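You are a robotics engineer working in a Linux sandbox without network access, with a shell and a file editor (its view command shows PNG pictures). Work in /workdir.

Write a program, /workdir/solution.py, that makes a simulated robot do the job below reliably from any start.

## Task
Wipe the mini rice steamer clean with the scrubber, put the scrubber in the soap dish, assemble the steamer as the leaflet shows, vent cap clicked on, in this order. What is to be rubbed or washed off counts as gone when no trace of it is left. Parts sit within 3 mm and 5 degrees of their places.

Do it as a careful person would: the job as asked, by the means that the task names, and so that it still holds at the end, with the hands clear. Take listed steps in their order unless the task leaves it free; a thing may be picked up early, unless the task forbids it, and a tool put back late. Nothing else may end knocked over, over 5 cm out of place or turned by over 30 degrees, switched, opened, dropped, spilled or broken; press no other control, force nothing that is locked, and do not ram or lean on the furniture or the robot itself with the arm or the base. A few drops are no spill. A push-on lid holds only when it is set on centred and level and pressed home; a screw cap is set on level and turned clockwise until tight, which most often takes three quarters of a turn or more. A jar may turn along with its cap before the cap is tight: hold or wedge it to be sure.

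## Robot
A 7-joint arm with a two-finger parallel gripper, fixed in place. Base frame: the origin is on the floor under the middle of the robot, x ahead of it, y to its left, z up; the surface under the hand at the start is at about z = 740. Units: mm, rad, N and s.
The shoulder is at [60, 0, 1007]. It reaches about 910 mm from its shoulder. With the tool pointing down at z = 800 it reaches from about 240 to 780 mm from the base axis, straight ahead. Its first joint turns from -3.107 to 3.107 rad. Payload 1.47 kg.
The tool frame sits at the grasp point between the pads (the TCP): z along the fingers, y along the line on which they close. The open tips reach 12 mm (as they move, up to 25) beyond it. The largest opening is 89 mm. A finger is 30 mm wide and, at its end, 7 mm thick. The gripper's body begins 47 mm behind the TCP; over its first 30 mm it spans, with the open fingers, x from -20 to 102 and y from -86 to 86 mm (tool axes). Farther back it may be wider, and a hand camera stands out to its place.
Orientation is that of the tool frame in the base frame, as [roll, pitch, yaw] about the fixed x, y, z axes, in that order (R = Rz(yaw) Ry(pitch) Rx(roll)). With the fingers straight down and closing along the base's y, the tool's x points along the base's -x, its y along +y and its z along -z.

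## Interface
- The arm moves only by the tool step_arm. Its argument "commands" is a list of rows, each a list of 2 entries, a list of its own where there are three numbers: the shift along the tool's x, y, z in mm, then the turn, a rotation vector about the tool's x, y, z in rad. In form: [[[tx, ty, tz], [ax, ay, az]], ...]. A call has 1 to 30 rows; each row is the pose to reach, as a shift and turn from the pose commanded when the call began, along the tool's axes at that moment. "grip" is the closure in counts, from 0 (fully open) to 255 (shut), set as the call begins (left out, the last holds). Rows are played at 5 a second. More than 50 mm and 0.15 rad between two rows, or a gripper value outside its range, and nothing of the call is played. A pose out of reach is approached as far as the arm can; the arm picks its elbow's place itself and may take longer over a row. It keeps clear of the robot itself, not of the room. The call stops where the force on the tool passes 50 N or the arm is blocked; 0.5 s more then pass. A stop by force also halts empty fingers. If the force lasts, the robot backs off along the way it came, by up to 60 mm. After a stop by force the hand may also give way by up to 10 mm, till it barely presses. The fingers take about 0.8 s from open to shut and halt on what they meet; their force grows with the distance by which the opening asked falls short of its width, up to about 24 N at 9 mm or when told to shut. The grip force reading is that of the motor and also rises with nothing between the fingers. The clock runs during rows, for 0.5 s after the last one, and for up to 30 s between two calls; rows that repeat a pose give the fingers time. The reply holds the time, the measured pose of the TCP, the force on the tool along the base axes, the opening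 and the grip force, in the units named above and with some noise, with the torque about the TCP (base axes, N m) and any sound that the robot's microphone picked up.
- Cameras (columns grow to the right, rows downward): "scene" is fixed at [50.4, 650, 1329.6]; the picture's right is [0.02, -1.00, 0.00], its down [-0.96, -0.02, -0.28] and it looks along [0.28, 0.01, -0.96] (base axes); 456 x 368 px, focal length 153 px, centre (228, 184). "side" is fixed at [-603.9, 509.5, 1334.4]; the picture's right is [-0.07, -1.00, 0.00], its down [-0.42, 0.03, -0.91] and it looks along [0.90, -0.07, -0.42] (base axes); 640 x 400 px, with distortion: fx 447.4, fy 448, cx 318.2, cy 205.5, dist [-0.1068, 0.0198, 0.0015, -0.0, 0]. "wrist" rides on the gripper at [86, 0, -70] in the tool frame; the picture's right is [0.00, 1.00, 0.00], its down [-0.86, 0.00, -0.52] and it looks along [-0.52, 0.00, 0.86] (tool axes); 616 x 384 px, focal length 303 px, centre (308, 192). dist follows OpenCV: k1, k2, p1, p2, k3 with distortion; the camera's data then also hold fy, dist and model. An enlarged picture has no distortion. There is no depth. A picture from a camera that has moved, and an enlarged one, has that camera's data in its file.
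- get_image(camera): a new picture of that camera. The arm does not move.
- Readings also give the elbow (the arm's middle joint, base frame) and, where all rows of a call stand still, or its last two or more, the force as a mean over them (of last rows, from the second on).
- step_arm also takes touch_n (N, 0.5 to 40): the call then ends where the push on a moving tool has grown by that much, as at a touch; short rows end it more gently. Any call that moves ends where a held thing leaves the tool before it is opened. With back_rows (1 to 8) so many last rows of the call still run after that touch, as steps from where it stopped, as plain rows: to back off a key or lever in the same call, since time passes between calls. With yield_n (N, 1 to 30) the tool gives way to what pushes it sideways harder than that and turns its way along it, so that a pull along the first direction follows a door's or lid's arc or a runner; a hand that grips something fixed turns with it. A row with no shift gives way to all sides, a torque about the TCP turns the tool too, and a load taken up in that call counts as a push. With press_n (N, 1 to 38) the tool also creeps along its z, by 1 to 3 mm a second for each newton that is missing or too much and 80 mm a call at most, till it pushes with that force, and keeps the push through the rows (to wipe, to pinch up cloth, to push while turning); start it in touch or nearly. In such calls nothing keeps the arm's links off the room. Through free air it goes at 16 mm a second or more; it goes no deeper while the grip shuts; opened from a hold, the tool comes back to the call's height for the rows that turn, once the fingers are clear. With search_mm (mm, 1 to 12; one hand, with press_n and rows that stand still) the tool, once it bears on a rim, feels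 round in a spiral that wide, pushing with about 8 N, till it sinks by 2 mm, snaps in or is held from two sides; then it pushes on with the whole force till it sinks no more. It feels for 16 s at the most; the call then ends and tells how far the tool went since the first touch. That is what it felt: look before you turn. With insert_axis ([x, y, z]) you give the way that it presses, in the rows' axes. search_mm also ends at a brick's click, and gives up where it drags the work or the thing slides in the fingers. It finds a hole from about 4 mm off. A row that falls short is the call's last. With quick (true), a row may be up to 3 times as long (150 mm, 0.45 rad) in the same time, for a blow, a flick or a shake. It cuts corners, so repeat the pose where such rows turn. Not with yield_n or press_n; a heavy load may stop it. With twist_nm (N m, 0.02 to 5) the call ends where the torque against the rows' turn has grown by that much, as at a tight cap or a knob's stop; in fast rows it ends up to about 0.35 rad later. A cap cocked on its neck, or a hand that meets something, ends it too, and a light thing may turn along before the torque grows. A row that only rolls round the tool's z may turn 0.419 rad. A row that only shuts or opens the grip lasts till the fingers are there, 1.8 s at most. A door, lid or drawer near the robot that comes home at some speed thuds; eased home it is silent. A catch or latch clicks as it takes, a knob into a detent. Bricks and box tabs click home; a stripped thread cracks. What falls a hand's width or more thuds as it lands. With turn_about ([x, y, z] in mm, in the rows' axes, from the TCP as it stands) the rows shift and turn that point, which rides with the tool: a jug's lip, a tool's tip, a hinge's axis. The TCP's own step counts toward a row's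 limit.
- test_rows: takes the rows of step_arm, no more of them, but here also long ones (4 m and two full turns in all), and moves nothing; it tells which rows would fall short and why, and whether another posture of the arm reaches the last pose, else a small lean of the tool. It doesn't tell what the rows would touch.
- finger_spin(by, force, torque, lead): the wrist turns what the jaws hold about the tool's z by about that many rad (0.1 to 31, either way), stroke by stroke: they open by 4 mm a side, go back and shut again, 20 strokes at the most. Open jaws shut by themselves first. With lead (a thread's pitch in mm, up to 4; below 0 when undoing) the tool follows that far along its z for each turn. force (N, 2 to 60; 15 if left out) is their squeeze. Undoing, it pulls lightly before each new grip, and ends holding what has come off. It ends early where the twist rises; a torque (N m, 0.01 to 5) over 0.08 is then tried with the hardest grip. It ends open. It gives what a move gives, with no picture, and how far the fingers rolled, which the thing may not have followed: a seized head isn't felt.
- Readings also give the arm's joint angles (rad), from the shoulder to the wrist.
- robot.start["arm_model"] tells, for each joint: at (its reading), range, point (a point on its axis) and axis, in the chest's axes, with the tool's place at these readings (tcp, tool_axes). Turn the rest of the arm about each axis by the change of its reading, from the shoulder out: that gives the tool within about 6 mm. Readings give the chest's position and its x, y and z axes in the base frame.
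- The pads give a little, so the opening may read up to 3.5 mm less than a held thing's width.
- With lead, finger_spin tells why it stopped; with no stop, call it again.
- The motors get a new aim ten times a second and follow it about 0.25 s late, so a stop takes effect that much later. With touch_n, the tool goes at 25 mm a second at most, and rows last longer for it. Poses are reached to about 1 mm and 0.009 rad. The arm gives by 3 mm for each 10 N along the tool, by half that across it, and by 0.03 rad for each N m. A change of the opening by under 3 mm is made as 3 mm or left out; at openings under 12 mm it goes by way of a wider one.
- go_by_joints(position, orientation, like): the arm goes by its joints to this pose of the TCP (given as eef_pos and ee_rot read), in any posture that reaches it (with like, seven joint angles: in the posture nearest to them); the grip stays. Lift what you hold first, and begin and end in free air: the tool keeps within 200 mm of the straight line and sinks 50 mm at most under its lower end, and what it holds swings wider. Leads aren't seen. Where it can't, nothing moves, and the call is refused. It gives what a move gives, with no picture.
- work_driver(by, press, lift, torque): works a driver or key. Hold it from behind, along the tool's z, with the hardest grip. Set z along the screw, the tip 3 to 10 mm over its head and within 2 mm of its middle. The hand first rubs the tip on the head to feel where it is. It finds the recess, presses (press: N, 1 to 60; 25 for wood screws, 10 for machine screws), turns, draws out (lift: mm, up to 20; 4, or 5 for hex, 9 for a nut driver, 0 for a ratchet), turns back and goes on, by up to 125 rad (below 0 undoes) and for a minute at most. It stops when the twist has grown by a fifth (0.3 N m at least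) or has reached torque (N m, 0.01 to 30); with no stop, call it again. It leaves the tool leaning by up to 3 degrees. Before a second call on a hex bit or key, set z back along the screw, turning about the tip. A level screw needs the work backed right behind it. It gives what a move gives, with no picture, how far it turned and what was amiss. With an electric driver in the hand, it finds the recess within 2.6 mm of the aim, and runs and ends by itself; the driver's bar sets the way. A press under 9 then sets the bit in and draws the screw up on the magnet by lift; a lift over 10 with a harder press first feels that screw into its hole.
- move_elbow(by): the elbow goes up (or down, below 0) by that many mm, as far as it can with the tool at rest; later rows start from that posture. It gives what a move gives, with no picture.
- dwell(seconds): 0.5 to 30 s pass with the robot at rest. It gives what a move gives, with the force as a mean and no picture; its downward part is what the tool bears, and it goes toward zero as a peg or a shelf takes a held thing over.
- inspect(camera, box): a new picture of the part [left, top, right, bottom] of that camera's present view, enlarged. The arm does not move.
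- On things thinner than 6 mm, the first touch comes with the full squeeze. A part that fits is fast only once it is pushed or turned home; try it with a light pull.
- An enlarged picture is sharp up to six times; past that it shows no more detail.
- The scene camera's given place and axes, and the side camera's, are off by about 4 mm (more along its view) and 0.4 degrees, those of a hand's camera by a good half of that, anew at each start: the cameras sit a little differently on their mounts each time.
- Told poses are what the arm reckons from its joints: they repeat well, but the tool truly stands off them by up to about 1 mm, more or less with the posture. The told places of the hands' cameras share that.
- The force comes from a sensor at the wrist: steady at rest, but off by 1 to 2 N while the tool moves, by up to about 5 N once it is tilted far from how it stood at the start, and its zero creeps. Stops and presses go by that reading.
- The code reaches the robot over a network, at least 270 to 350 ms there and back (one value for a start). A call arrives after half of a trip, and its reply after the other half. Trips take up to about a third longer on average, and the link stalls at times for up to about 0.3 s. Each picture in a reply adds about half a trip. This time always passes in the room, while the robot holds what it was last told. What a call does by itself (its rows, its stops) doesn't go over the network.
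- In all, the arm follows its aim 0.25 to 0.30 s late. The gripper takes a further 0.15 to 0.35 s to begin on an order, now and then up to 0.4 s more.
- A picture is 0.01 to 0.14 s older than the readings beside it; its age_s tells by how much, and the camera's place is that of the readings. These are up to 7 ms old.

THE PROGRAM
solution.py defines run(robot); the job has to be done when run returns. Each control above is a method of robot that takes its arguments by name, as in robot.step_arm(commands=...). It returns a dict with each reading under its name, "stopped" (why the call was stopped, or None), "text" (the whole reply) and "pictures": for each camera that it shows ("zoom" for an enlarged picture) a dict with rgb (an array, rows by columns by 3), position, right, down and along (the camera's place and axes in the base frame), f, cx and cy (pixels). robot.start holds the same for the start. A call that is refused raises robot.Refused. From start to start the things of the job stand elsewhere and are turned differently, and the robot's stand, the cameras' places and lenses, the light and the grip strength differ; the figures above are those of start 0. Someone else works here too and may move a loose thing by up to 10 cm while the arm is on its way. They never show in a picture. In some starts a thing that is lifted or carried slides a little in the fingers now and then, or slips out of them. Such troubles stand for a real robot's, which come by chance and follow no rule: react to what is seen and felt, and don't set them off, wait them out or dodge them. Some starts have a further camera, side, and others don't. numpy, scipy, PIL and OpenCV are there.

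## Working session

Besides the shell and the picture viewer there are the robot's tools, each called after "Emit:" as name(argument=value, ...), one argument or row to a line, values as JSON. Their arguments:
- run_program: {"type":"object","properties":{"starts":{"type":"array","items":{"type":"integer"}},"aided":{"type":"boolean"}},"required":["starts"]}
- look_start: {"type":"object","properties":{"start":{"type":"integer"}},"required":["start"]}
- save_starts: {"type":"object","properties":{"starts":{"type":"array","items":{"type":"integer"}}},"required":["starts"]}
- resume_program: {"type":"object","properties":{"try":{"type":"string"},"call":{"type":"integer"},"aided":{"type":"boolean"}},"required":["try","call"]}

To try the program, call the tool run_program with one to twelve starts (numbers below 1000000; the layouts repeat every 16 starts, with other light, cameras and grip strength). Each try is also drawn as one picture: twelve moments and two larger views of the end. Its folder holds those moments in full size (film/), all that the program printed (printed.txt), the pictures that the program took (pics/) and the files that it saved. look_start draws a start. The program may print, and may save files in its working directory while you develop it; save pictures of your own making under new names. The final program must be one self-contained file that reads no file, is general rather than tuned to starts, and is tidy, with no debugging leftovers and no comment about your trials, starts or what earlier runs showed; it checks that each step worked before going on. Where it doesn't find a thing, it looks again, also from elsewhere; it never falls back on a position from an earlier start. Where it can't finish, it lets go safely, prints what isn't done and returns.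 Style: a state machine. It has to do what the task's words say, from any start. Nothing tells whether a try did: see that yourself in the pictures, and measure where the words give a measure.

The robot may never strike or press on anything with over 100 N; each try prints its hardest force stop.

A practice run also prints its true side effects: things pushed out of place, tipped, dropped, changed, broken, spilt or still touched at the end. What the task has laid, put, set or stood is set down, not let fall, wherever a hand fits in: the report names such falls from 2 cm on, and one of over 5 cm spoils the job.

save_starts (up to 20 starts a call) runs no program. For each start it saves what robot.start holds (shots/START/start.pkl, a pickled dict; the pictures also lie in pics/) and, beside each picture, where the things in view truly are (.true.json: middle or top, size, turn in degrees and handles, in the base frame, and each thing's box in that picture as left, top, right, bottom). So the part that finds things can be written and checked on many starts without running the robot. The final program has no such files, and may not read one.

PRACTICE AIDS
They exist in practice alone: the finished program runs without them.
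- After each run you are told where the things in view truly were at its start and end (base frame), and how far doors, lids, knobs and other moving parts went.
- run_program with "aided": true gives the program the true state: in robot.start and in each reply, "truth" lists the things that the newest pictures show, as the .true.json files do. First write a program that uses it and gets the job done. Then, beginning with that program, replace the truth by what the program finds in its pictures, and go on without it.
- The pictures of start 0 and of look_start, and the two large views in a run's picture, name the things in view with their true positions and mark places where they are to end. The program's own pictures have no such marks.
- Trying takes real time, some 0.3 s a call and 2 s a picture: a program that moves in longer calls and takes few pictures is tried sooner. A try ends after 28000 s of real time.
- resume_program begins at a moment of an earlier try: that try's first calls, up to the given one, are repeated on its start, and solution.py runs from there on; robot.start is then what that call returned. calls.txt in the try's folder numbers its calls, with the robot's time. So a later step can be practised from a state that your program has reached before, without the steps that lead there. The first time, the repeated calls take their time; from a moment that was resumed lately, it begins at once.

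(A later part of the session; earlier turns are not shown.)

```bash
cd /workdir && cat src/60_job.py
```

```text
# ---------------------------------------------------------------------------------------
# The job, as a state machine
# ---------------------------------------------------------------------------------------

class State(enum.Enum):
    """Each state is carried out by the Job's method of that name, which gives the next one."""
    SURVEY = 'survey'
    CHOOSE = 'choose'
    SEARCH = 'search'
    RELOCATE = 'relocate'
    PICK = 'pick'
    WIPE = 'wipe'
    SET_DOWN = 'set_down'
    PLACE = 'place'
    PUSH = 'push'
    CHECK = 'check'
    STRAIGHTEN = 'straighten'
    RECOVER = 'recover'
    GIVE_UP = 'give_up'
    DONE = 'done'


SHAPES = [STEAMER, LID, POT, BASKET, RING, DISH, SCRUBBER, PADDLE, HOLDER, CUP, CAP, VALVE]
STRAIGHT_DOWN = 0.54  # the lean of the hand at which its camera looks straight down
MOST_FAILURES = 14    # for each part
# What is tried, one after another, for a part that does not go into its place
NUDGES = [(0, 0, 0), (0, 0, 0), (1.5, 0, 0), (-1.5, 0, 0), (0, 1.5, 0), (0, -1.5, 0)]


def tray_points(picture, chain, z):
    """The middle between the two trays and the middle of each, as a fixed camera shows them."""
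    view = View(picture, camera_pose(picture))
    points = np.stack(np.meshgrid(np.arange(-150, 900, 8), np.arange(-900, 900, 8), [z]), axis=-1).reshape(-1, 3)
    reach = np.linalg.norm((points - chain.shoulder)[:, :2], axis=1)
    points = points[view.shows(points) & (reach > 200) & (reach < 900)]
    red, _, blue = view.sample(view.project(points)[0][None])[0].T
    points = points[blue > 1.5 * red + 5]
    if len(points) < 200:
        return [chain.shoulder * [1, 1, 0] + 500 * level(azimuth) + UP * z for azimuth in (0.4, 1.1, -0.3)]
    axes = np.linalg.svd(points - points.mean(axis=0), full_matrices=False)[2]
    points = points @ axes.T
    side = points[:, 0] > np.percentile(points[:, 0], (2, 98)).mean()
    ends = [np.percentile(tray, (3, 97), axis=0).mean(axis=0) @ axes for tray in (points[side], points[~side])]
    return [(ends[0] + ends[1]) / 2, *ends]


def stains(view, plate):
    """The points of the plate, in its own frame, that are redder than the metal."""
    grid = np.stack(np.meshgrid(*[np.arange(-60, 61.0)] * 2, [0]), axis=-1)[:, :, 0]
    radii = np.linalg.norm(grid, axis=2, keepdims=True)
    points = apply(plate, grid * np.minimum(1, (PLATE_RADIUS - 3) / np.maximum(radii, 1)))
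    rgb = cv2.blur(view.sample(view.project(points)[0]), (3, 3))
    redness = np.log((rgb[..., 0] + 5) / (rgb[..., 2] + 5))
    debug_plate(view, rgb, redness - median_filter(redness, 21))
    stained = (redness > np.median(redness) + 0.2) | (redness > median_filter(redness, 21) + 0.04)
    stained &= radii[..., 0] < PLATE_RADIUS - 3
    return grid[stained][view.shows(points[stained], 5)]


def strokes(spots):
    """A path for the scrubber over spots of the plate. It goes to and fro along y, the way
    in which the pads hold it most firmly, and advances slowly along x."""
    middle = (spots.max(axis=0) + spots.min(axis=0)) / 2
    half_x, half_y, _ = np.maximum(np.ptp(spots, axis=0) / 2 - [10, 5, 0], [2, 13, 0])
    share = np.linspace(0, 1, 30 * max(3, int(half_x * half_y / 200)))
    path = middle + np.c_[half_x * (2 * share - 1),
                          half_y * np.sin(share * len(share) * 9 / half_y), 0 * share]
    return path * np.minimum(1, 38 / np.maximum(np.linalg.norm(path, axis=1, keepdims=True), 1))


class Job:
    def __init__(self, robot):
        self.robot, self.arm = robot, Arm(robot)
        self.camera, self.world = Camera(robot, self.arm), World(self.arm.chain)
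        self.lookouts = tray_points(robot.start['pictures']['scene'], self.arm.chain, self.world.table_z)
        self.part = None       # the part that is being dealt with
        self.held = None       # its pose in the tool's frame, while it is in the hand
        self.origin = None     # its pose before it was picked up
        self.pauses = None     # the free places for a change of grip, where it needs one
        self.last_seen = {}    # where the things that have gone missing were
        self.in_doubt = False  # whether the thing that is to take the part may have been moved
        self.straightened = 0  # times that a leaning part has been stood upright
        self.stain = None      # the points of the plate that were dirty at first
        self.rounds = 0        # of rubbing
        self.clean = False
        self.failures, self.misses = collections.Counter(), collections.Counter()

    def run(self, state=State.SURVEY):
        while state is not State.DONE:
            try:
                state = getattr(self, state.value)()
            except (Trouble, self.robot.Refused) as trouble:
                print(f'{state.value} ({self.part.shape.name if self.part else "start"}): {trouble}')
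                self.failures[self.part] += 1
                state = State.RECOVER if self.failures[self.part] <= MOST_FAILURES else State.GIVE_UP

    # ----- getting about

    def way_up(self, tool):
        """Poses from a given one to one from which the hand and its load pass over everything.
        While they rise, they draw in toward the robot only as far as the reach demands."""
        chain, points, lifted = self.arm.chain, hand(round(self.arm.gap)).points, backed
        if self.held is not None:
            points, lifted = np.vstack([points, apply(self.held, self.part.shape.points)]), raised
        height = self.world.top() + 35 - apply(tool, points)[:, 2].min()
        way, count = [tool], int(np.ceil(height / 20))
        for _ in range(count):
            way.append(chain.drawn_in(lifted(way[-1], height / count), 0.02, 40))
        end = way[-1][:3, 3]
        perch = shifted(way[-1], level(chain.azimuth(end)) * min(0, 620 - chain.radius(end)))
        perch = chain.drawn_in(perch, 0.15, 300)
        return way + line(way[-1], perch, 30) * bool(distance(way[-1], perch) > 3)

    def rise(self):
        way = self.way_up(self.arm.tool)
        if distance(way[0], way[-1]) > 5:
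            self.arm.follow(way[1:])

    def go_to(self, tool):
        if np.linalg.norm((tool - self.arm.tool)[:2, 3]) > 30 or angle_between(tool, self.arm.tool) > 0.25:
            self.rise()
            *way, perch = self.way_up(tool)
            self.arm.swing_to(perch)
            if way:
                self.arm.follow(line(self.arm.tool, way.pop(), 35) + way[::-1])
        if distance(self.arm.tool, tool) > 2 or angle_between(tool, self.arm.tool) > 0.01:
            self.arm.move(tool)

    def go_look(self, point, away, ways):
        """Points the camera at a point in the first of the ways (yaw, lean) that is in reach."""
        for turn, lean in ways:
            tool = self.camera.aim(point, away, self.arm.chain.azimuth(point) + turn, lean)
            if self.arm.chain.posture(tool, 0.08) is not None:
                self.go_to(tool)
                return True
        return False

    # ----- finding things

    def look_for(self, shapes, points):
        """Looks down on one point after another till the shapes have been found."""
        for point in points:
            missing = [shape for shape in shapes if shape not in self.world.poses]
            if missing and self.go_look(point, 420, [(0, STRAIGHT_DOWN), (0, 0.27), (0, 0)]):
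                view = self.camera.wide(self.world.others(), balance=True)
                for shape in missing:
                    fits = [found for found in detect(shape, shape.rests[0], view, self.world.table_z + 2)
                            if self.world.clearance(shape, found.pose) > -4]
                    if fits:
                        self.world.poses[shape] = max(fits, key=lambda found: found.share).pose
                        view.screens.append((shape, self.world.poses[shape]))
        return all(shape in self.world.poses for shape in shapes)

    def further_lookouts(self):
        outward = level(self.arm.chain.azimuth(self.lookouts[0]))
        return [point + outward * by for by in (-130, 130) for point in self.lookouts]

    def calibrate(self):
        """Looks at the steamer from several sides, to place both it and the camera."""
        guess, views = self.world.poses.pop(STEAMER), []
        for way in (-1.57, STRAIGHT_DOWN), (-1.75, 0), (1.75, 0), (0, STRAIGHT_DOWN):
            if self.go_look(apply(guess, UP * DECK_Z), 230, [way]):
                views.append(self.camera.wide())
        if len(views) > 2:
            guess = fit_resting(STEAMER, guess, views[-1], 8).pose
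            found = self.camera.calibrate(STEAMER, guess, views)
            if found.good(0.8):
                self.world.poses[STEAMER], self.world.table_z = found.pose, found.pose[2, 3]
                return
        raise Trouble('the steamer does not show clearly')

    def lose(self, shape, why):
        self.last_seen[shape] = apply(self.world.poses.pop(shape), shape.middle)
        raise Trouble(f'the {shape.name} {why}')

    def picture_of(self, shape, where, margin):
        screens = self.world.others(shape)
        if self.held is not None and shape is not self.part.shape:
            screens.append((self.part.shape, self.arm.tool @ self.held))
        return self.camera.close_up(apply(where, shape.points), margin, screens)

    def measure_held(self):
        """Finds how the part sits in the fingers now, and tells how far it has slid."""
        self.arm.rest()
        if not self.grips():
            raise Trouble('it has slipped out of the fingers')
        part, tool = self.part, self.arm.tool
        guess, pads = tool @ self.held, tool @ pose((0, 0, fingertip(self.arm.gap) - part.depth))
        view = self.picture_of(part.shape, guess, 15 + 100 * part.sag)
        found = None
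        for reach, pitches in (14, [0]), (24, np.arange(-5, 6) * 0.06):
            guesses = [pads @ pose(turn=(sag, pitch, 0)) @ inverse(pads) @ guess
                       for sag in np.arange(-part.sag, part.sag + 0.01, 0.05) for pitch in pitches]
            guesses = [guess] + scan(part.shape, guesses, view, reach, tool[:3, [0, 2]].T)[:3]
            other = best_fit(part.shape, guesses, view, (4, 0.5, 4, part.sag / 2 + 0.015, 0.03, 0.015), pads)
            if found is None or other.good(found.share + 0.12):
                found = other
            if found.good(0.8):
                break
        if not found.good(0.5):
            raise Trouble('it does not show clearly in the hand')
        self.held = inverse(tool) @ found.pose
        return np.linalg.norm(apply(found.pose, part.shape.points) - apply(guess, part.shape.points), axis=1).max()

    def measure_base(self, shape, spread):
        """Finds again the thing that is to take the part."""
        guess = self.world.poses[shape]
        found = fit(shape, guess, [self.picture_of(shape, guess, 10)],
                    (spread, spread, 0.4, 0, 0, spread / 100 if shape.symmetry else 0), 2 * spread)
        if found.good(0.5):
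            self.world.update(shape, found.pose)
        elif found.count > 60 and found.share < 0.35:
            self.in_doubt = True
            raise Trouble(f'the {shape.name} is no longer where it was')

    # ----- handling

    def grips(self):
        return abs(self.arm.gap - self.part.width) < 6

    def lower(self, goal, force):
        """Lowers the held part till it touches; tells how far over the goal that is."""
        self.arm.slide(raised(goal, -6) @ inverse(self.held), 3, touch_n=force)
        if not self.grips():
            raise Trouble('it has slipped out of the fingers')
        return (self.arm.tool @ self.held - goal)[2, 3]

    def let_go(self):
        arm, part = self.arm, self.part
        self.world.poses[part.shape] = arm.tool @ self.held
        dip = abs(arm.tool[2, 1]) * part.spare / 2  # of the lower finger as it opens
        if part.drop and dip > 2:
            arm.move(raised(arm.tool, dip))
        self.held = None
        arm.set_gap(part.width + part.spare)

    def carry_on(self):
        """The state that comes next for the part in the hand."""
        if self.pauses or self.in_doubt:
            return State.SET_DOWN
        return State.WIPE if self.part.shape is SCRUBBER and not self.clean else State.PLACE

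    def nearest_seat(self):
        part, world = self.part, self.world
        return min((world.poses[part.base] @ seat for seat in world.seats(part)),
                   key=lambda seat: angle_between(seat, world.poses[part.shape]))

    # ----- the states

    def survey(self):
        if not self.look_for([STEAMER], self.lookouts + self.further_lookouts()):
            raise Trouble('the steamer is not to be seen')
        self.calibrate()
        self.look_for(SHAPES, self.lookouts + self.further_lookouts())
        self.world.note_area()
        return State.CHOOSE

    def choose(self):
        to_do = [part for part in PARTS if part not in self.world.placed]
        if not to_do:
            self.rise()
            print('The steamer is clean and assembled.')
            return State.DONE
        self.part = to_do[0]
        if self.part.shape not in self.world.poses or self.part.base not in self.world.poses:
            return State.SEARCH
        return State.RELOCATE if self.in_doubt else State.PICK

    def search(self):
        wanted = [shape for shape in (self.part.shape, self.part.base) if shape not in self.world.poses]
        points = [self.last_seen[shape] for shape in wanted if shape in self.last_seen]
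        aside = 50 * level(2.4 * self.failures[self.part])
        self.arm.set_gap(Arm.OPEN)
        if not self.look_for(wanted, points + [point + aside for point in self.lookouts + self.further_lookouts()]):
            raise Trouble('not to be seen')
        return State.CHOOSE

    def relocate(self):
        """Finds the steamer, with all that sits on it, or the dish near where it was."""
        root = self.part.root
        whole, guess = self.world.assembly(root), self.world.poses[root]
        self.arm.set_gap(Arm.OPEN)
        for way in (0, STRAIGHT_DOWN), (-1.2, 0.27), (1.2, 0.27), (0, 0):
            if self.go_look(apply(guess, UP * whole.height), 330, [way]):
                view = self.camera.wide()
                fits = [fit_resting(whole, where, view, 16) for where in scan(
                    whole, [turned(whole, guess, yaw) for yaw in (0, 0.4, -0.4)], view, 110)]
                found = max(fits, key=lambda found: found.share)
                if found.good(0.7):
                    self.world.update(root, found.pose)
                    self.in_doubt = False
                    return State.CHOOSE
        raise Trouble(f'the {root.name} is not to be seen')

    def pick(self):
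        part, arm, world = self.part, self.arm, self.world
        shape, where = part.shape, world.poses[part.shape]
        self.pauses = None
        cost, tool = world.best_grasp(part, where, world.best_seat)
        if cost > 8:
            self.pauses = world.pauses(part)
            cost, tool = world.best_grasp(part, where, functools.partial(world.best_pause, pauses=self.pauses))
        if cost == np.inf:
            self.lose(shape, 'cannot be taken where it is')
        grasp = inverse(where) @ tool
        over = apply(where, shape.points)[:, 2].max() + 12 - apply(tool, hand(round(part.opening)).points)[:, 2].min()

        arm.set_gap(part.opening)
        self.go_to(backed(tool, 100))
        far = self.picture_of(shape, where, 20)
        first = fit(shape, where, [far], (6, 6, 2.5, 0, 0, 0.1 * bool(shape.symmetry)), 6)
        if not first.good(0.6):
            self.lose(shape, 'is no longer where it was')
        arm.move(backed(first.pose @ grasp, over))
        near = self.picture_of(shape, first.pose, 10)
        spread = (2, 2, 1.5, 0, 0, 0.03 * bool(shape.symmetry))
        second = fit(shape, first.pose, [near], spread, 3)
        if not second.good(0.55):
            self.lose(shape, 'is no longer where it was')
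        if distance(first.pose, second.pose) < 3:
            second = fit(shape, second.pose, [far, near], spread, 1.5)
        world.poses[shape] = where = second.pose
        if apply(where, shape.points)[:, 2].min() < world.table_z + 12:
            self.origin = where

        tool = where @ grasp
        arm.align(backed(tool, over))
        if not arm.slide(tool, 4, touch_n=5):
            if distance(arm.tool, tool) > 3:
                world.shunned.append(tool)
                self.lose(shape, 'is in the way of the fingers')
            arm.move(backed(arm.tool, 1.5))
        arm.set_gap(0)
        if not self.grips():
            world.shunned.append(tool)
            self.lose(shape, 'is not between the fingers')
        self.held = inverse(arm.tool) @ world.poses.pop(shape)
        if shape.radius > 70:
            world.vacated.append((where[:3, 3], shape.radius))
        arm.move(raised(arm.tool, 30), 10)
        self.rise()
        return self.carry_on()

    def wipe(self):
        """One look at the plate, and one round of rubbing unless it has come clean."""
        steamer = self.world.poses[STEAMER]
        yaw = self.arm.chain.azimuth(steamer[:3, 3])
        plate = upright(apply(steamer, UP * PLATE_Z), yaw)
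        self.go_to(tool_pose(apply(plate, (-85, 80, 310)), yaw, lean_toward(yaw, 0.18)))
        self.measure_base(STEAMER, 2.5)
        plate[:3, 3] = apply(self.world.poses[STEAMER], UP * PLATE_Z)
        spots = stains(self.camera.close_up(apply(plate, circle(PLATE_RADIUS, 0)), 8,
                                            [(SCRUBBER, self.arm.tool @ self.held)]), plate)
        if self.rounds >= 2 and len(spots) < 4:
            self.clean = True
            return self.carry_on()
        if self.rounds >= 4 + self.failures[self.part]:
            raise Trouble('the stain does not come off')
        if self.stain is None:
            self.stain = spots if len(spots) > 50 else circle(PLATE_RADIUS, 0)
        path = strokes(np.vstack([self.stain, spots]))

        def hand_at(point):
            tool = tool_pose((0, 0, 0), yaw)
            tool = pose(turn=swing((tool @ self.held)[:3, 2], UP)) @ tool
            return shifted(tool, apply(plate, point) - (tool @ self.held)[:3, 3])

        self.go_to(raised(hand_at(path[0]), 100))
        self.measure_held()
        self.arm.move(raised(hand_at(path[0]), 100))
        self.arm.slide(raised(hand_at(path[0]), 12), 5, touch_n=6)
        if abs(self.lower(hand_at(path[0]) @ self.held, 3)) > 10:
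            raise Trouble('it does not reach the plate')
        for first in range(0, len(path), 30):
            height = (self.arm.tool - hand_at(path[0]))[2, 3]
            if not self.arm.play([raised(hand_at(point), height) for point in path[first:first + 30]],
                                 press_n=6):
                raise Trouble('it is caught on something')
        self.rounds += 1
        self.arm.move(raised(self.arm.tool, 25), 10)
        return State.WIPE

    def set_down(self):
        """Sets the part down on the table, to take it again in another way or later."""
        cost, goal = self.world.best_pause(self.part, self.held, self.pauses or [])
        if cost == np.inf:
            goal = self.origin
        self.go_to(raised(goal, 60) @ inverse(self.held))
        self.measure_held()
        self.arm.move(raised(goal, 15) @ inverse(self.held))
        if self.lower(goal, 3) > 12:
            raise Trouble('something is in the way')
        self.let_go()
        self.world.poses[self.part.shape] = goal
        return State.CHOOSE

    def place(self):
        part, arm, world = self.part, self.arm, self.world
        cost, seat = world.best_seat(part, self.held)
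        if cost == np.inf:
            self.pauses = [(0, self.origin)]
            raise Trouble('its place is out of reach with this grip')

        def over_seat(height):
            return raised(world.poses[part.base] @ seat, height) @ inverse(self.held)

        hover = part.hover
        while hover > part.entry + 10 and arm.chain.posture(over_seat(hover), 0.04) is None:
            hover -= 4
        self.go_to(over_seat(hover))
        self.measure_base(part.base, 2.5)
        self.measure_held()
        for _ in range(3):
            arm.move(over_seat(part.entry + 6), 10)
            if self.measure_held() < 2.5:
                break
        self.measure_base(part.base, 0.7)
        aside = apply(upright((0, 0, 0), lean_and_yaw(arm.tool)[1]), NUDGES[self.misses[part] % len(NUDGES)])
        arm.align(shifted(over_seat(part.entry + 6), aside))
        arm.sounds.clear()
        goal = shifted(world.poses[part.base] @ seat, aside)
        short = self.lower(goal, 4)
        if short < -3.5:  # it has been pushed up between the pads
            self.measure_held()
            short = (arm.tool @ self.held - goal)[2, 3]
            if short > 2:
                short = self.lower(goal, 4)
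        debug(f'short by {short:.1f}')
        if not -4.5 < short < part.drop + 4:
            self.misses[part] += 1
            self.in_doubt = self.misses[part] % 4 == 0
            raise Trouble('it does not go into its place')
        self.let_go()
        return State.PUSH if part.clicks else State.STRAIGHTEN if part.leans else State.CHECK

    def push(self):
        """Presses on the part with shut fingers, ever harder, till it is heard to snap home."""
        part, arm = self.part, self.arm
        top = apply(self.world.poses[part.shape], UP * part.shape.height)
        tool = tool_pose(top + UP * fingertip(0), lean_and_yaw(arm.tool)[1])
        arm.move(raised(arm.tool, 28))
        arm.set_gap(12)
        arm.move(raised(tool, 8))
        arm.align(raised(tool, 8))
        arm.slide(raised(tool, -5), 2, touch_n=3)
        for force in (12, 20, 28, 36):
            arm.play([arm.tool] * 8, press_n=force)
            if re.search('snap|click', ' '.join(arm.sounds)):
                self.world.placed.append(part)
                arm.move(raised(tool, 10))
                return State.CHOOSE
        raise Trouble('it does not click')

    def check(self):
        part, world, shape, seat = self.part, self.world, self.part.shape, self.nearest_seat()
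        self.arm.move(backed(self.arm.tool, 55))
        guesses = [seat @ pose(turn=(0, lean, 0)) for lean in ((0, 0.035, -0.035, 0.07, -0.07) if part.leans else (0,))]
        found = best_fit(shape, guesses, self.picture_of(shape, seat, 15),
                         (2, 2, 2, 0.03, 0.03, 0.03 * bool(shape.symmetry)))
        if not found.good():
            self.lose(shape, 'is not to be seen in its place')
        away = apply(found.pose, shape.middle) - apply(seat, shape.middle)
        aside = np.linalg.norm(away[:2])
        debug(f'away {aside:.1f},{away[2]:.1f}', (inverse(world.poses[part.base]) @ found.pose)[:3, 3].round(1), np.degrees(turn_of(inverse(seat) @ found.pose)).round(1), round(found.share, 2))
        world.poses[shape] = found.pose
        if part.leans and 1.8 < aside < 8 and self.straightened < 8:
            return State.STRAIGHTEN
        if aside > part.play or abs(away[2]) > 3 or angle_between(seat, found.pose) > 0.085:
            raise Trouble('it does not sit right')
        world.poses[shape] = shifted(seat, away)
        world.placed.append(part)
        return State.CHOOSE

    def straighten(self):
        """Shuts the pads on the flat sides of a part that leans in its place."""
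        arm, shape, seat, gap = self.arm, self.part.shape, self.nearest_seat(), 40
        self.straightened += 1
        tools = [tool_pose(apply(seat, UP * (shape.height - 10)), yaw_of(seat) + side * PI / 2) for side in (1, -1)]
        cost, tool = cheapest([(self.world.cost(tool, gap, 50, shape), tool) for tool in tools])
        if cost == np.inf:
            raise Trouble('it does not sit right')
        self.go_to(raised(tool, 50))
        arm.set_gap(gap)
        if not arm.slide(tool, 4, touch_n=4):
            raise Trouble('it is in the way of the fingers')
        arm.rest()
        arm.align(tool)
        arm.set_gap(0)
        arm.set_gap(arm.gap + 3.3)  # it comes to rest while it cannot yet tip
        arm.set_gap(gap)
        return State.CHECK

    def recover(self):
        self.arm.rest()
        if self.held is not None and not self.grips():
            self.last_seen[self.part.shape] = (self.arm.tool @ self.held)[:3, 3] * [1, 1, 0] + UP * self.world.table_z
            self.held = None
        if self.held is None and self.part is not None:
            self.arm.set_gap(max(self.arm.gap, self.part.width + self.part.spare))
        self.rise()
        if self.held is not None:
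            return self.carry_on()
        return State.SURVEY if self.world.area is None else State.CHOOSE

    def give_up(self):
        """Puts back what is in the hand, and draws the hand clear."""
        with contextlib.suppress(Trouble, self.robot.Refused):
            if self.held is not None and self.grips():
                self.go_to(raised(self.origin, 25) @ inverse(self.held))
                self.lower(raised(self.origin, -10), 3)
        with contextlib.suppress(Trouble, self.robot.Refused):
            self.arm.set_gap(self.arm.gap + 12)
            self.held = None
            self.rise()
        left = [f'placing the {part.shape.name}' for part in PARTS if part not in self.world.placed]
        print('Not done:', ', '.join(['wiping the steamer'] * (not self.clean) + left))
        return State.DONE


def run(robot):
    Job(robot).run()
```

```bash
cd /workdir && cat src/10_geometry.py src/40_arm.py
```

```text
import collections
import contextlib
import dataclasses
import enum
import functools
import re

import cv2
import numpy as np
from scipy.ndimage import median_filter
from scipy.spatial import ConvexHull
from scipy.spatial.transform import Rotation

# ---------------------------------------------------------------------------------------
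# Geometry. Lengths are in mm, angles in rad, and a pose is a 4 x 4 matrix.
# ---------------------------------------------------------------------------------------

PI = np.pi
UP = np.array([0.0, 0.0, 1.0])


def wrap(angle):
    return (angle + PI) % (2 * PI) - PI


def unit(v):
    return v / np.maximum(np.linalg.norm(v, axis=-1, keepdims=True), 1e-9)


def heading(v):
    return np.arctan2(v[1], v[0])


def level(angle):
    """The level unit vector with that heading."""
    return np.array([np.cos(angle), np.sin(angle), 0.0])


def pose(position=(0, 0, 0), turn=(0, 0, 0)):
    T = np.eye(4)
    T[:3, :3] = Rotation.from_rotvec(turn).as_matrix()
    T[:3, 3] = position
    return T


def upright(position, yaw=0.0):
    return pose(position, UP * yaw)


def inverse(T):
    out = np.eye(4)
    out[:3, :3] = T[:3, :3].T
    out[:3, 3] = -T[:3, :3].T @ T[:3, 3]
    return out


def apply(T, points):
    return np.asarray(points, float) @ T[:3, :3].T + T[:3, 3]


def turn_of(T):
    return Rotation.from_matrix(T[:3, :3]).as_rotvec()


def shifted(T, by):
    return pose(by) @ T


def raised(T, by):
    return shifted(T, UP * by)


def backed(tool, by):
    """The tool's pose raised within the plane of its pads."""
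    way = UP - tool[:3, 1] * tool[2, 1]
    return shifted(tool, way * by / way[2])


def yaw_of(T):
    return heading(T[:3, 0])


def tilt_of(T):
    return np.arccos(np.clip(T[2, 2], -1, 1))


def swing(a, b):
    """The shortest turn that takes the unit vector a to b."""
    axis = np.cross(a, b)
    return unit(axis) * np.arctan2(np.linalg.norm(axis), a @ b)


def tool_pose(position, yaw, lean=(0, 0, 0)):
    """Fingers down and the camera's side toward yaw, then turned by the level vector lean."""
    return pose(position, lean) @ pose(turn=UP * yaw) @ pose(turn=(PI, 0, 0))


def lean_and_yaw(tool):
    lean = swing(-UP, tool[:3, 2])
    return lean, yaw_of(pose(turn=-lean) @ tool)


def lean_toward(direction, angle):
    """The lean that points the fingers toward that heading by that angle."""
    return np.cross(level(direction), UP) * angle


def distance(a, b):
    return np.linalg.norm(a[:3, 3] - b[:3, 3])


def angle_between(a, b):
    return np.linalg.norm(turn_of(inverse(a) @ b))


def line(start, end, step):
    """Poses that lead straight from one pose to another, step mm apart at most."""
    shift, turn = end[:3, 3] - start[:3, 3], turn_of(inverse(start) @ end)
    count = int(max(np.linalg.norm(shift) / step, np.linalg.norm(turn) / 0.09)) + 1
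    return [shifted(start, shift * share) @ pose(turn=turn * share) for share in np.arange(1, count + 1) / count]


# ---------------------------------------------------------------------------------------
# The arm
# ---------------------------------------------------------------------------------------

class Chain:
    """The arm's joints, to tell which poses it reaches and in what posture."""

    def __init__(self, start):
        model = start['arm_model']
        chest = np.eye(4)
        chest[:3, :3], chest[:3, 3] = np.transpose(start['chest axes']), start['chest position']
        self.at = np.array(model['at'])
        self.low, self.high = np.transpose(model['range'])
        self.low[3], self.low[5] = 0.55, -0.3  # never stretched out, the wrist never bent back
        self.points = apply(chest, model['point'])
        self.axes = unit(np.array(model['axis']) @ chest[:3, :3].T)
        self.tool = chest @ pose(model['tcp'],
                                 Rotation.from_matrix(np.transpose(model['tool_axes'])).as_rotvec())
        self.shoulder = self.points[0]

    def azimuth(self, point):
        return heading(point - self.shoulder)

    def radius(self, point):
        return np.hypot(*(point - self.shoulder)[:2])

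    def links(self, joints):
        """The tool's pose, and a point on each joint's axis and its direction."""
        turns = Rotation.from_rotvec(self.axes * (joints - self.at)[:, None]).as_matrix()
        T, points, axes = np.eye(4), np.zeros((7, 3)), np.zeros((7, 3))
        for i in range(7):
            points[i], axes[i] = apply(T, self.points[i]), T[:3, :3] @ self.axes[i]
            T[:3, 3] += T[:3, :3] @ (self.points[i] - turns[i] @ self.points[i])
            T[:3, :3] = T[:3, :3] @ turns[i]
        return T @ self.tool, points, axes

    def forearm(self, joints):
        """The centres and radii of balls that hold the forearm, however it is turned."""
        _, points, axes = self.links(joints)
        return zip(points[5] - np.outer([0, 70, 150, 240], axes[4]), (100, 100, 75, 65))

    def solve(self, tool, joints, fixed):
        """Joint angles for a pose, from a first guess of which one joint stays as it is."""
        joints, free = np.array(joints, float), np.arange(7) != fixed
        scale = np.array([1, 1, 1, 250, 250, 250])
        for _ in range(40):
            T, points, axes = self.links(joints)
            miss = np.r_[tool[:3, 3] - T[:3, 3], turn_of(tool @ inverse(T))] * scale
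            if np.abs(miss).max() < 0.3:
                return np.r_[joints[:6], wrap(joints[6])]
            J = np.vstack([np.cross(axes, T[:3, 3] - points).T, axes.T])[:, free] * scale[:, None]
            step = J.T @ np.linalg.solve(J @ J.T + 10 * np.eye(6), miss)
            joints[free] += step * min(1, 0.4 / np.abs(step).max())
        return None

    def posture(self, tool, margin=0.0):
        """Joint angles for a pose, the elbow as upright as the wrist's range allows, or None."""
        azimuth = self.azimuth(tool[:3, 3])
        joints = self.solve(tool, [azimuth, 0.1, 0, 1.7, 0, 1.35, azimuth - lean_and_yaw(tool)[1]], 2)
        limit = self.high[6] - 0.12
        if joints is not None and abs(joints[6]) > limit:
            joints = self.solve(tool, np.r_[joints[:6], np.sign(joints[6]) * limit], 6)
        if joints is None or np.minimum(joints - self.low, self.high - joints).min() < margin:
            return None
        return joints

    def drawn_in(self, tool, margin, most):
        """The pose moved toward the robot till it is in reach, by most mm at most."""
        inward = -level(self.azimuth(tool[:3, 3]))
        for by in np.arange(0, min(most, self.radius(tool[:3, 3]) - 300), 4):
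            if self.posture(shifted(tool, inward * by), margin) is not None:
                return shifted(tool, inward * by)
        return tool


class Trouble(Exception):
    """A step did not go as it should have."""


class Arm:
    OPEN = 88.9

    def __init__(self, robot):
        self.robot, self.chain, self.sounds = robot, Chain(robot.start), []
        self.note(robot.start)

    def note(self, reply):
        """Keeps the readings, and tells whether the call ran to its end."""
        self.tool = pose(reply['eef_pos'], Rotation.from_euler('xyz', reply['ee_rot']).as_rotvec())
        self.joints, self.force = np.array(reply['joint angles']), np.array(reply['force'])
        self.gap, self.rested, self.stopped = reply['finger_gap'], False, reply.get('stopped')
        self.sounds += re.findall(r'heard: *(.*)', reply.get('text', ''))
        return not self.stopped

    def rest(self):
        if not self.rested:
            self.note(self.robot.dwell(seconds=0.5))
            self.rested = True

    def is_at(self, target):
        return distance(self.tool, target) < 8 and angle_between(self.tool, target) < 0.04

    def play(self, poses, **options):
        """Goes through the poses, a row each. False if it was stopped or fell short."""
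        for first in range(0, len(poses), 30):
            batch = poses[first:first + 30]
            local = [inverse(self.tool) @ T for T in batch]
            rows = [[T[:3, 3].tolist(), turn_of(T).tolist()] for T in local]
            if not (self.note(self.robot.step_arm(commands=rows, **options)) and self.is_at(batch[-1])):
                return False
        return True

    def slide(self, target, step, **options):
        """Goes along a straight line, by step mm in each row."""
        return self.play(line(self.tool, target, step), **options)

    def follow(self, poses):
        """A move through free air. One that begins under load takes a second go."""
        if not self.play(poses) and (self.stopped or not self.slide(poses[-1], 20)):
            raise Trouble(self.stopped or 'the arm fell short')

    def move(self, target, step=30.0):
        self.follow(line(self.tool, target, step))

    def align(self, target):
        """A short move that is corrected till the readings agree with it."""
        for _ in range(2):
            if distance(self.tool, target) < 0.9 and angle_between(self.tool, target) < 0.008:
                return
            self.move(target, 10)
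            self.rest()

    def arc(self, target, joints, bend):
        """Poses that lead round the shoulder to the target, bent inward by so many mm.
        The wrist unwinds on the way."""
        ends = []
        for tool, roll in ((self.tool, self.joints[6]), (target, joints[6])):
            place, (lean, yaw) = tool[:3, 3], lean_and_yaw(tool)
            azimuth = self.chain.azimuth(place)
            ends.append(np.r_[azimuth, self.chain.radius(place), place[2],
                              azimuth - roll - wrap(azimuth - yaw - roll),
                              apply(upright((0, 0, 0), -yaw), lean)])
        change = ends[1] - ends[0]
        length = np.linalg.norm(change[:3] * [max(ends[0][1], ends[1][1]), 1, 1]) + PI * bend
        count = int(max(length / 35, (abs(change[3]) + np.linalg.norm(change[4:])) / 0.09)) + 1
        shares = np.arange(1, count + 1) / count
        rows = ends[0] + np.outer(shares, change)
        rows[:, 1] -= bend * np.sin(PI * shares)
        return [tool_pose(self.chain.shoulder * [1, 1, 0] + level(azimuth) * radius + UP * z,
                          yaw, apply(upright((0, 0, 0), yaw), lean))
                for azimuth, radius, z, yaw, *lean in rows]

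    def swing_to(self, target):
        """A long move through free air, which ends in about the planned posture."""
        joints = self.chain.posture(target)
        if joints is None:
            raise Trouble('a pose is out of reach')
        if abs(self.joints[2] * self.joints[1]) > 0.2:
            self.note(self.robot.move_elbow(by=150))
        for bend in 0, 30, 60, 100, 150, 0:
            poses = self.arc(target, joints, bend)
            if all(self.chain.posture(tool, 0.1) is not None for tool in poses[2:-1:3]):
                break
        if self.play(poses) and np.abs(joints - self.joints)[3:].max() < 0.3:
            return
        if not self.stopped:
            with contextlib.suppress(self.robot.Refused):
                self.note(self.robot.go_by_joints(
                    position=target[:3, 3].tolist(), like=joints.tolist(),
                    orientation=Rotation.from_matrix(target[:3, :3]).as_euler('xyz').tolist()))
        if self.stopped or not self.is_at(target):
            raise Trouble(self.stopped or 'the arm fell short')

    def set_gap(self, gap):
        counts = int(np.clip(round((self.OPEN - gap) / self.OPEN * 255), 0, 255))
        self.play([self.tool] * 4, grip=counts)


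def camera_pose(picture):
    T = np.eye(4)
    T[:3] = np.transpose([picture[key] for key in ('right', 'down', 'along', 'position')])
    return T


class Camera:
    """The camera on the wrist."""

    def __init__(self, robot, arm):
        self.robot, self.arm, self.gains = robot, arm, 1.0
        self.blank = robot.start['pictures']['wrist']
        self.mount = inverse(arm.tool) @ camera_pose(self.blank)

    def view_of(self, picture, screens):
        fingers = (hand(round(self.arm.gap), whole=False), self.arm.tool)
        return View(picture, self.arm.tool @ self.mount, self.gains, [fingers, *screens])

    def wide(self, screens=(), balance=False):
        self.arm.rest()
        picture = self.robot.get_image(camera='wrist')['pictures']['wrist']
        if balance:
            self.gains = white_balance(picture['rgb'])
        return self.view_of(picture, screens)

    def close_up(self, points, margin, screens=()):
        """A picture enlarged to show the points, and margin mm round them."""
        self.arm.rest()
        frame = self.view_of(self.blank, ())
        pixels, depth = frame.project(points)
        size, border = np.array(frame.rgb.shape[1::-1]), (margin * frame.focal / depth)[:, None]
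        low = np.clip((pixels - border).min(axis=0), 0, size - 64)
        high = np.clip((pixels + border).max(axis=0), low + 64, size)
        if ((high - low) / size).max() > 0.85:
            return self.wide(screens)
        box = [int(edge) for edge in (*low, *high)]
        return self.view_of(self.robot.inspect(camera='wrist', box=box)['pictures']['zoom'], screens)

    def aim(self, point, away, yaw, lean):
        """The tool's pose that has the camera look at a point from so far away."""
        tool = tool_pose((0, 0, 0), yaw, lean_toward(yaw, lean))
        camera = tool @ self.mount
        return shifted(tool, point - away * camera[:3, 2] - camera[:3, 3])

    def calibrate(self, shape, guess, views):
        """Finds how the camera truly sits, from several views of one upright thing.
        Gives that thing's fit."""
        cameras = [view.camera for view in views]
        spread = np.array([2.5, 2.5, 5, 0.006, 0.006, 0.006, 8, 8, 8, 0.05])
        alone = [best_fit(shape, scan(shape, [guess], view, 16), view, (8, 8, 6, 0, 0, 0.03)) for view in views]
        matches = [match(shape, found.pose, view, 1.2) for found, view in zip(alone, views)]

        def placed(x):
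            for view, camera in zip(views, cameras):
                view.camera = camera @ pose(x[:3], x[3:6])
            return shifted(turned(shape, guess, x[9]), x[6:9])

        x = np.zeros(10)
        for scale in (10, 3, 1, 0.5, 0.35):
            x = adjust(lambda y: all_misses(views, placed(y), matches), spread, x, scale, 400)
            if scale < 3:
                matches = [match(shape, placed(x), view, 2 * scale) for view in views]
        found = fit(shape, placed(x), views, (1, 1, 1, 0, 0, 0.01), 1)
        if found.good(0.8):
            self.mount = self.mount @ pose(x[:3], x[3:6])
        return found
```

```bash
cd /workdir && cat src/50_plan.py dev/logged.py dev/hooks.py
```

```text
# ---------------------------------------------------------------------------------------
# The parts: where the pads take each one, and where it goes
# ---------------------------------------------------------------------------------------

@dataclasses.dataclass(eq=False)
class Part:
    shape: Shape
    base: Shape          # the thing that takes it
    seat: np.ndarray     # its place in that thing's frame
    entry: float         # from how high over its place it can touch something
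    pinch: tuple         # the point that the pads close on, along the part's y
    width: float         # the part's width there
    depth: float         # how far the pads reach below that point
    most_pitch: float = 0.5
    rolls: tuple = (0,)  # leans of the hand about the pads' level line that the part allows
    spare: float = 12.0  # how much wider than the part the fingers open to let it go
    drop: float = 0.0    # how far over its place the fingers meet something
    play: float = 3.0    # how far from its place it may end
    clicks: bool = False
    sag: float = 0.0     # by how much it may tip when it is held by its rim
    leans: bool = False  # its place leaves it room to lean along its x

    @property
    def root(self):
        """The thing on the table that carries it in the end."""
        return DISH if self.base is DISH else STEAMER

    @property
    def opening(self):
        return self.width + self.spare + 8

    @property
    def hover(self):
        """The height over its place at which it is clear however it hangs."""
        return self.entry + 25 + 100 * self.sag


# The pot is taken with the hand leaning, so that one finger props its wall under the flange.
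PARTS = [
    Part(SCRUBBER, DISH, pose((0, 0, 4)), 10, (0, 0, 111), 23.6, 17, most_pitch=0.35, drop=2, play=9),
    Part(POT, STEAMER, pose((0, 0, PLATE_Z)), 81, (0, 68.5, 85.2), 10.5, 16, most_pitch=0, rolls=(0.4,),
         spare=18, drop=9, sag=0.3),
    Part(BASKET, POT, pose((0, 0, 54.5)), 32, (0, 0, 25), 15.8, 9),
    Part(RING, STEAMER, pose((0, 0, DECK_Z + 0.5)), 15, (0, 80.2, 12.5), 10.5, 4, most_pitch=0.2,
         drop=5, sag=0.1),
    Part(LID, STEAMER, pose((0, 0, 130.5)), 13, (0, HANDLE_Y, 56.5), 13.6, 12,
         rolls=(0, 0.2, -0.2, 0.38, -0.38), sag=0.1),
    Part(VALVE, LID, pose((*SOCKET, 29.7)), 12, (0, 0, 16.5), 18.4, 4),
    Part(CAP, LID, pose((*SOCKET, 30)), 21, (0, 0, 18), 37.8, 9, clicks=True),
    Part(CUP, STEAMER, pose((107.9, 0, 59.2)), 20, (0, 0, 38), 51.6, 9),
    Part(HOLDER, STEAMER, pose((-106.4, 0, 55.5)), 41, (-4.2, 0, 45), 59.6, 10),
    Part(PADDLE, HOLDER, pose((-4.3, 0, 4)), 51, (0, 0, 95), 17.5, 4.5, most_pitch=1.0,
         leans=True)]


def grasp_pose(point, yaw, pitch, roll, depth, gap):
    """The tool's pose with the pads about a point, and their lowest corner depth below it."""
    side, slant = (1 if pitch >= 0 else -1), max(abs(pitch), 1e-6)
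    middle = (min(depth / np.tan(slant), 30 * np.cos(slant)) - depth * np.tan(slant)) / 2
    return (tool_pose(point, yaw) @ pose(turn=(roll, 0, 0))
            @ pose((-side * middle, 0, depth), (0, pitch, 0)) @ pose((side * 15, 0, -fingertip(gap))))


def lean_of(tool):
    return np.arccos(np.clip(-tool[2, 2], -1, 1))


def cheapest(options):
    return min(options, key=lambda option: option[0], default=(np.inf, None))


class World:
    """Where the things are, and which poses of the hand that leaves free."""

    def __init__(self, chain):
        self.chain, self.table_z = chain, 740.0
        self.poses = {}      # of the shapes that have been found and are not in the hand
        self.placed = []     # the parts that are in their places
        self.vacated = []    # (point, radius) of flat places where a part has stood
        self.shunned = []    # poses of the tool at which a grasp has failed
        self.area = None     # round the robot and the things; walls may stand beyond it

    def note_area(self):
        points = np.vstack([self.chain.shoulder + circle(150, 0)]
                           + [apply(where, shape.points) for shape, where in self.poses.items()])
        self.area = Solid(points * [1, 1, 0], points * [1, 1, 0] + UP * 3000)

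    def others(self, *shapes):
        return [(shape, where) for shape, where in self.poses.items() if shape not in shapes]

    def update(self, shape, where):
        """Notes a new pose; what sits on the thing goes with it."""
        for part in self.placed:
            if part.base is shape:
                self.update(part.shape, where @ inverse(self.poses[shape]) @ self.poses[part.shape])
        self.poses[shape] = where

    def assembly(self, root):
        """One shape for a thing and the parts that sit on it."""
        solids, rims = list(root.solids), list(root.rims)
        for part in self.placed:
            if part.root is root:
                where = inverse(self.poses[root]) @ self.poses[part.shape]
                solids += [Solid(apply(where, solid.points), outlined=solid.outlined, opaque=solid.opaque)
                           for solid in part.shape.solids]
                rims += [Rim(apply(where, rim.points), rim.bright)
                         for rim in part.shape.rims if rim.window is None]
        return Shape(root.name, solids, rims, symmetry=root.symmetry, shade=root.shade)

    def top(self):
        return max([self.table_z + 150] + [apply(where, shape.points)[:, 2].max()
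                                           for shape, where in self.poses.items()])

    def clearance(self, mover, at, *ignored):
        """The least distance from a shape at a pose to the other things, up to 30 mm."""
        least, local = 30.0, inverse(at)
        low, high = mover.points.min(axis=0) - least, mover.points.max(axis=0) + least
        for shape, where in self.others(*ignored):
            points = apply(local @ where, shape.skin)
            points = points[((points > low) & (points < high)).all(axis=1)]
            if len(points):
                least = min(least, *[solid.distances(points).min() for solid in mover.solids])
        return least

    def forearm_room(self, joints):
        """The least distance from the forearm to the table and the things."""
        points = np.vstack([apply(where, shape.skin[::4]) for shape, where in self.poses.items()])
        return min(min(np.linalg.norm(points - centre, axis=1).min(), centre[2] - self.table_z) - radius
                   for centre, radius in self.chain.forearm(joints))

    def cost(self, tool, gap, lift, *ignored):
        """How awkward it is to come down by lift to a pose. Infinite where it can't be done."""
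        gripper = hand(round(gap))
        points = apply(tool, gripper.points)
        beyond = self.area.distances(points).max()
        if lean_of(tool) > 1.0 or beyond > 150 or points[:, 2].min() < self.table_z + 0.5:
            return np.inf
        high = self.chain.posture(raised(tool, lift), 0.04)
        low = high if high is None else self.chain.posture(tool, 0.04)
        if low is None:
            return np.inf
        room = min(self.clearance(gripper, backed(tool, by), *ignored) for by in (0, 20, 45))
        arm_room = self.forearm_room(low)
        if room < 1 or arm_room < 15:
            return np.inf
        return (4 * lean_of(tool) ** 2 + 0.05 * low[6] ** 2
                + 3 * max(0, 1 - room / 15) ** 2 + 3 * max(0, 1 - arm_room / 70) ** 2
                + 2 * sum(distance(tool, T) < 15 and angle_between(tool, T) < 0.3 for T in self.shunned)
                + 5 * max(0, 0.9 - high[3]) + 4 * max(0, 0.3 - low[5]) + max(0, beyond / 50 - 1) ** 2)

    def grasps(self, part, where):
        """The tool's poses that would take the part at that pose, the most upright first."""
        found = []
        for turn in np.arange(24) * PI / 12 if part.shape.symmetry == 0 else [0]:
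            frame = where @ upright((0, 0, 0), turn)
            if abs(frame[2, 1]) > 0.1:
                continue
            point = apply(frame, part.pinch)
            depth = min(part.depth, point[2] - apply(where, part.shape.points)[:, 2].min() - 1)
            for side in (1, -1) if part.shape.symmetry or part.pinch[1] else (1,):
                yaw = heading(frame[:3, 1]) + side * PI / 2
                found += [grasp_pose(point, yaw, pitch, side * roll, depth, part.width)
                          for pitch in (0, 0.17, -0.17, 0.33, -0.33, 0.47, 0.7, 0.85, 0.98)
                          for roll in part.rolls if abs(pitch) <= part.most_pitch]
        return sorted(found, key=lean_of)

    def seats(self, part):
        """The poses of the part in its place, in the frame of its base."""
        count = part.shape.symmetry or 24
        return [part.seat @ upright((0, 0, 0), 2 * PI * k / count) for k in range(count)]

    def best_seat(self, part, held):
        """(cost, seat) for a part that has the pose held in the tool's frame."""
        options = []
        for seat in self.seats(part):
            goal = self.poses[part.base] @ seat
            tool = raised(goal, part.drop + 4) @ inverse(held)
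            cost = self.cost(tool, part.width + 10, part.entry + 8 - part.drop, part.shape)
            outward = (goal - self.poses[STEAMER])[:3, 3] * [1, 1, 0]
            if np.linalg.norm(outward) > 80 and outward @ tool[:3, 0] < 0:
                cost += 2  # the camera would be over the lid, and not see the place
            options.append((cost, seat))
        return cheapest(options)

    def best_grasp(self, part, where, then):
        """(cost, tool's pose) to take the part, with the cost of what then is done with it."""
        best, later = (np.inf, None), {}
        for tool in self.grasps(part, where):
            if 4 * lean_of(tool) ** 2 >= best[0]:
                break
            held = inverse(tool) @ where
            key = tuple(held[:3, 2 if part.shape.symmetry == 0 else 0:].round(2).flat)
            cost = later.get(key, 0)
            if cost < best[0]:
                cost += self.cost(tool, part.opening, 100, part.shape)
            if cost < best[0] and key not in later:
                later[key] = then(part, held)[0]
                cost += later[key]
            best = cheapest([best, (cost, tool)])
        return best

    def pauses(self, part):
        """(cost, pose) for free places from which the part could be taken to its own."""
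        options = []
        for point, radius in self.vacated:
            for yaw in np.arange(12) * PI / 6 if radius > part.shape.size - 7 else []:
                where = upright(point, yaw) @ part.shape.rests[0]
                if self.clearance(part.shape, where, part.shape) > 15:
                    options.append((self.best_grasp(part, where, self.best_seat)[0], where))
        return sorted(options, key=lambda option: option[0])[:10]

    def best_pause(self, part, held, pauses):
        return cheapest([(cost + self.cost(raised(where, 6) @ inverse(held), part.opening, 60, part.shape), where)
                         for cost, where in pauses])


np.set_printoptions(precision=2,suppress=True,linewidth=200)
LOG=open('log.txt','w',buffering=1)
def log(*a): print(*a,file=LOG)
class Logged:
    def __init__(s,r): s._r=r; s.start=r.start; s.Refused=r.Refused; s.n=0; s.truth={}; s.pics=0
    def __getattr__(s,name):
        f=getattr(s._r,name)
        def call(**k):
            o={a:(len(b) if a=='commands' else b) for a,b in k.items() if a not in('position','orientation','like')}
            try: r=f(**k)
            except s.Refused as e: log('  REFUSED',name,o,e,k.get('position'),k.get('like')); raise
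            s.n+=1
            for t in r.get('truth') or []: s.truth[t['name']]=t
            if 'eef_pos' in r:
                extra=[l for l in r['text'].split('\n') if l.split(':')[0] not in ('time','eef_pos','ee_rot','force','torque','finger_gap','grip_force','joint angles','elbow','mean force',"joints allow a turn about the tool's z of",'chest position','chest axes') and l.strip()]
                log('  %d %.0fs'%(s.n,r['time']),name,o,r['eef_pos'],'F',r['force'],'M',r['torque'],'gap',r['finger_gap'],'gf',r['grip_force'],('q %s'%np.array(r['joint angles']) if name=='go_by_joints' or r['stopped'] else ''),'STOP' if r['stopped'] else '',' | '.join(extra)[:330])
            else: log('  %d'%s.n,name,o)
            return r
        return call
import pickle, os, sys, traceback, io
os.makedirs('ov',exist_ok=True); os.makedirs('st',exist_ok=True)
def overlay(v,items,txt=''):
    im=np.clip(v.rgb[...,::-1],0,255).astype(np.uint8).copy()
    for shape,where in items:
        p,q,n,ok=match(shape,where,v,0.8)
        if len(p):
            r=np.abs(misses(v,where,p,q,n))
            for u,o,e in zip(v.project(apply(where,p))[0],ok,r):
                cv2.circle(im,tuple(np.round(u*16).astype(int).tolist()),20,(0,255,0) if o and e<.6 else (255,0,255),-1,cv2.LINE_AA,4)
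    cv2.putText(im,txt,(3,30),0,.5,(0,255,255),1); return im
_fit=fit; NF=[0]; RESUME=None; PATCH=None; STOP_AFTER=None
TN={'scrubber':'scrubber','steamer':'mini rice steamer','soap dish':'wand dish','pot':'mini steamer pot','basket':'steam basket','sealing ring':'sealing ring','lid':'mini steamer lid','valve':'steam valve','drip cup':'drip cup','paddle holder':'paddle holder','paddle':'mini rice paddle','vent cap':'vent cap'}
def tr(shape):
    t=JOB.robot.truth.get(TN[shape.name])
    return '' if not t else 'T %s y%s t%s z%s'%(t.get('centre',t.get('top')),t.get('yaw'),t.get('tilt'),t.get('foot_top_z'))
def record(who,shape,guess,views,f,spread,reach,pivot):
    NF[0]+=1; d=inverse(guess)@f.pose; B=np.eye(4) if pivot is None else pivot
    name='%03d_%s_%s'%(NF[0],who,shape.name.split()[-1]); m=apply(f.pose,shape.middle)
    log('FIT',name,'%.2f n%d'%(f.share,f.count),m.round(1),'y%.1f t%.1f'%(np.degrees(yaw_of(f.pose)),np.degrees(tilt_of(f.pose))),'d',(B[:3,:3].T@(m-apply(guess,shape.middle))).round(1),np.degrees(B[:3,:3].T@guess[:3,:3]@turn_of(d)).round(1),tr(shape))
    cv2.imwrite('ov/'+name+'.jpg',overlay(views[-1],[(shape,f.pose)],'%.2f'%f.share),[1,92])
    v=views[-1]
    pickle.dump(dict(rgb=cv2.imencode('.png',np.clip(v.rgb,0,255).astype(np.uint8))[1],f=v.focal,c=v.centre,cam=v.camera,screens=[(s.name,w) for s,w in v.screens],shape=shape.name,guess=guess,pose=f.pose,spread=spread,reach=reach,pivot=pivot,gap=JOB.arm.gap,tool=JOB.arm.tool),open('ov/'+name+'.pkl','wb'))
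def fit(shape,guess,views,spread,reach,pivot=None):
    f=_fit(shape,guess,views,spread,reach,pivot); who=sys._getframe(1).f_code.co_name
    if who not in ('best_fit','<listcomp>'): record(who,shape,guess,views,f,spread,reach,pivot)
    return f
_best_fit=best_fit
def best_fit(shape,starts,view,spread,pivot=None):
    f=_best_fit(shape,starts,view,spread,pivot); who=sys._getframe(1).f_code.co_name
    if who!='fit_resting': record(who,shape,starts[0],[view],f,spread,3,pivot)
    return f
def debug_plate(view,rgb,red):
    NF[0]+=1; a=np.clip(rgb[::-1,:,::-1],0,255).astype(np.uint8); b=np.clip(red[::-1]*1500+100,0,255).astype(np.uint8)
    im=np.zeros((384,616+384,3),np.uint8); v=np.clip(view.rgb[...,::-1],0,255).astype(np.uint8)[:384,:616]; im[:v.shape[0],:v.shape[1]]=v
    im[:363,616:616+363]=cv2.resize(b,None,fx=3,fy=3)[...,None]
    cv2.imwrite('ov/%03d_plate.png'%NF[0],im); np.save('ov/%03d_plate.npy'%NF[0],rgb); log('PLATE',NF[0],'max %.3f'%red.max(),'bright %.0f'%rgb.max(),[int((red>t).sum()) for t in (.02,.03,.04,.05,.08)])
_print=print
def print(*a,**k):
    if 'file' not in k: _print('>>',*a,file=LOG)
    _print(*a,**k)
class _P(pickle.Pickler):
    def persistent_id(s,o):
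        if isinstance(o,Shape): return ('s',o.name)
        if isinstance(o,Part): return ('p',o.shape.name)
        if isinstance(o,Logged): return ('r','')
        if isinstance(o,State): return ('e',o.value)
        if type(o) in (Job,Arm,Chain,Camera,World,Solid): return ('o',type(o).__name__,id(o),_dump(o.__dict__) if id(o) not in SEEN and not SEEN.add(id(o)) else None)
SEEN=set()
def _dump(o):
    b=io.BytesIO(); _P(b).dump(o); return b.getvalue()
def _load(b,robot,memo):
    class U(pickle.Unpickler):
        def persistent_load(s,p):
            if p[0]=='s': return next(x for x in SHAPES if x.name==p[1])
            if p[0]=='p': return next(x for x in PARTS if x.shape.name==p[1])
            if p[0]=='r': return robot
            if p[0]=='e': return State(p[1])
            if p[2] not in memo: memo[p[2]]=object.__new__(globals()[p[1]])
            if p[3] is not None: memo[p[2]].__dict__.update(_load(p[3],robot,memo))
            return memo[p[2]]
    return U(io.BytesIO(b)).load()
for _s in State:
    if _s is State.DONE: continue
    def _w(f,name):
        def g(self):
            log('==',name,self.part.shape.name if self.part else '','call',self.robot.n)
            SEEN.clear()
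            if not os.path.exists('st/%d.pkl'%self.robot.n): open('st/%d.pkl'%self.robot.n,'wb').write(_dump((self,name)))
            try: r=f(self)
            except Exception as e: log('!!',repr(e) if isinstance(e,Trouble) else traceback.format_exc()); raise
            if name=='survey':
                log('   ','; '.join('%s %s %.0f'%(s.name,w[:3,3].round(0),np.degrees(yaw_of(w))) for s,w in self.world.poses.items()))
            if STOP_AFTER and STOP_AFTER(self,name): return State.DONE
            return r
        return g
    setattr(Job,_s.value,_w(getattr(Job,_s.value),_s.value))
def run(robot):
    global JOB
    R=Logged(robot)
    if RESUME:
        JOB,name=_load(open(RESUME,'rb').read(),R,{}); R.n=int(os.path.basename(RESUME)[:-4])
        if PATCH: PATCH(JOB)
        JOB.run(State(name))
    else:
        JOB=Job(R); JOB.run()
def debug(*a): log('##',JOB.part.shape.name if JOB.part else '',*a)
```

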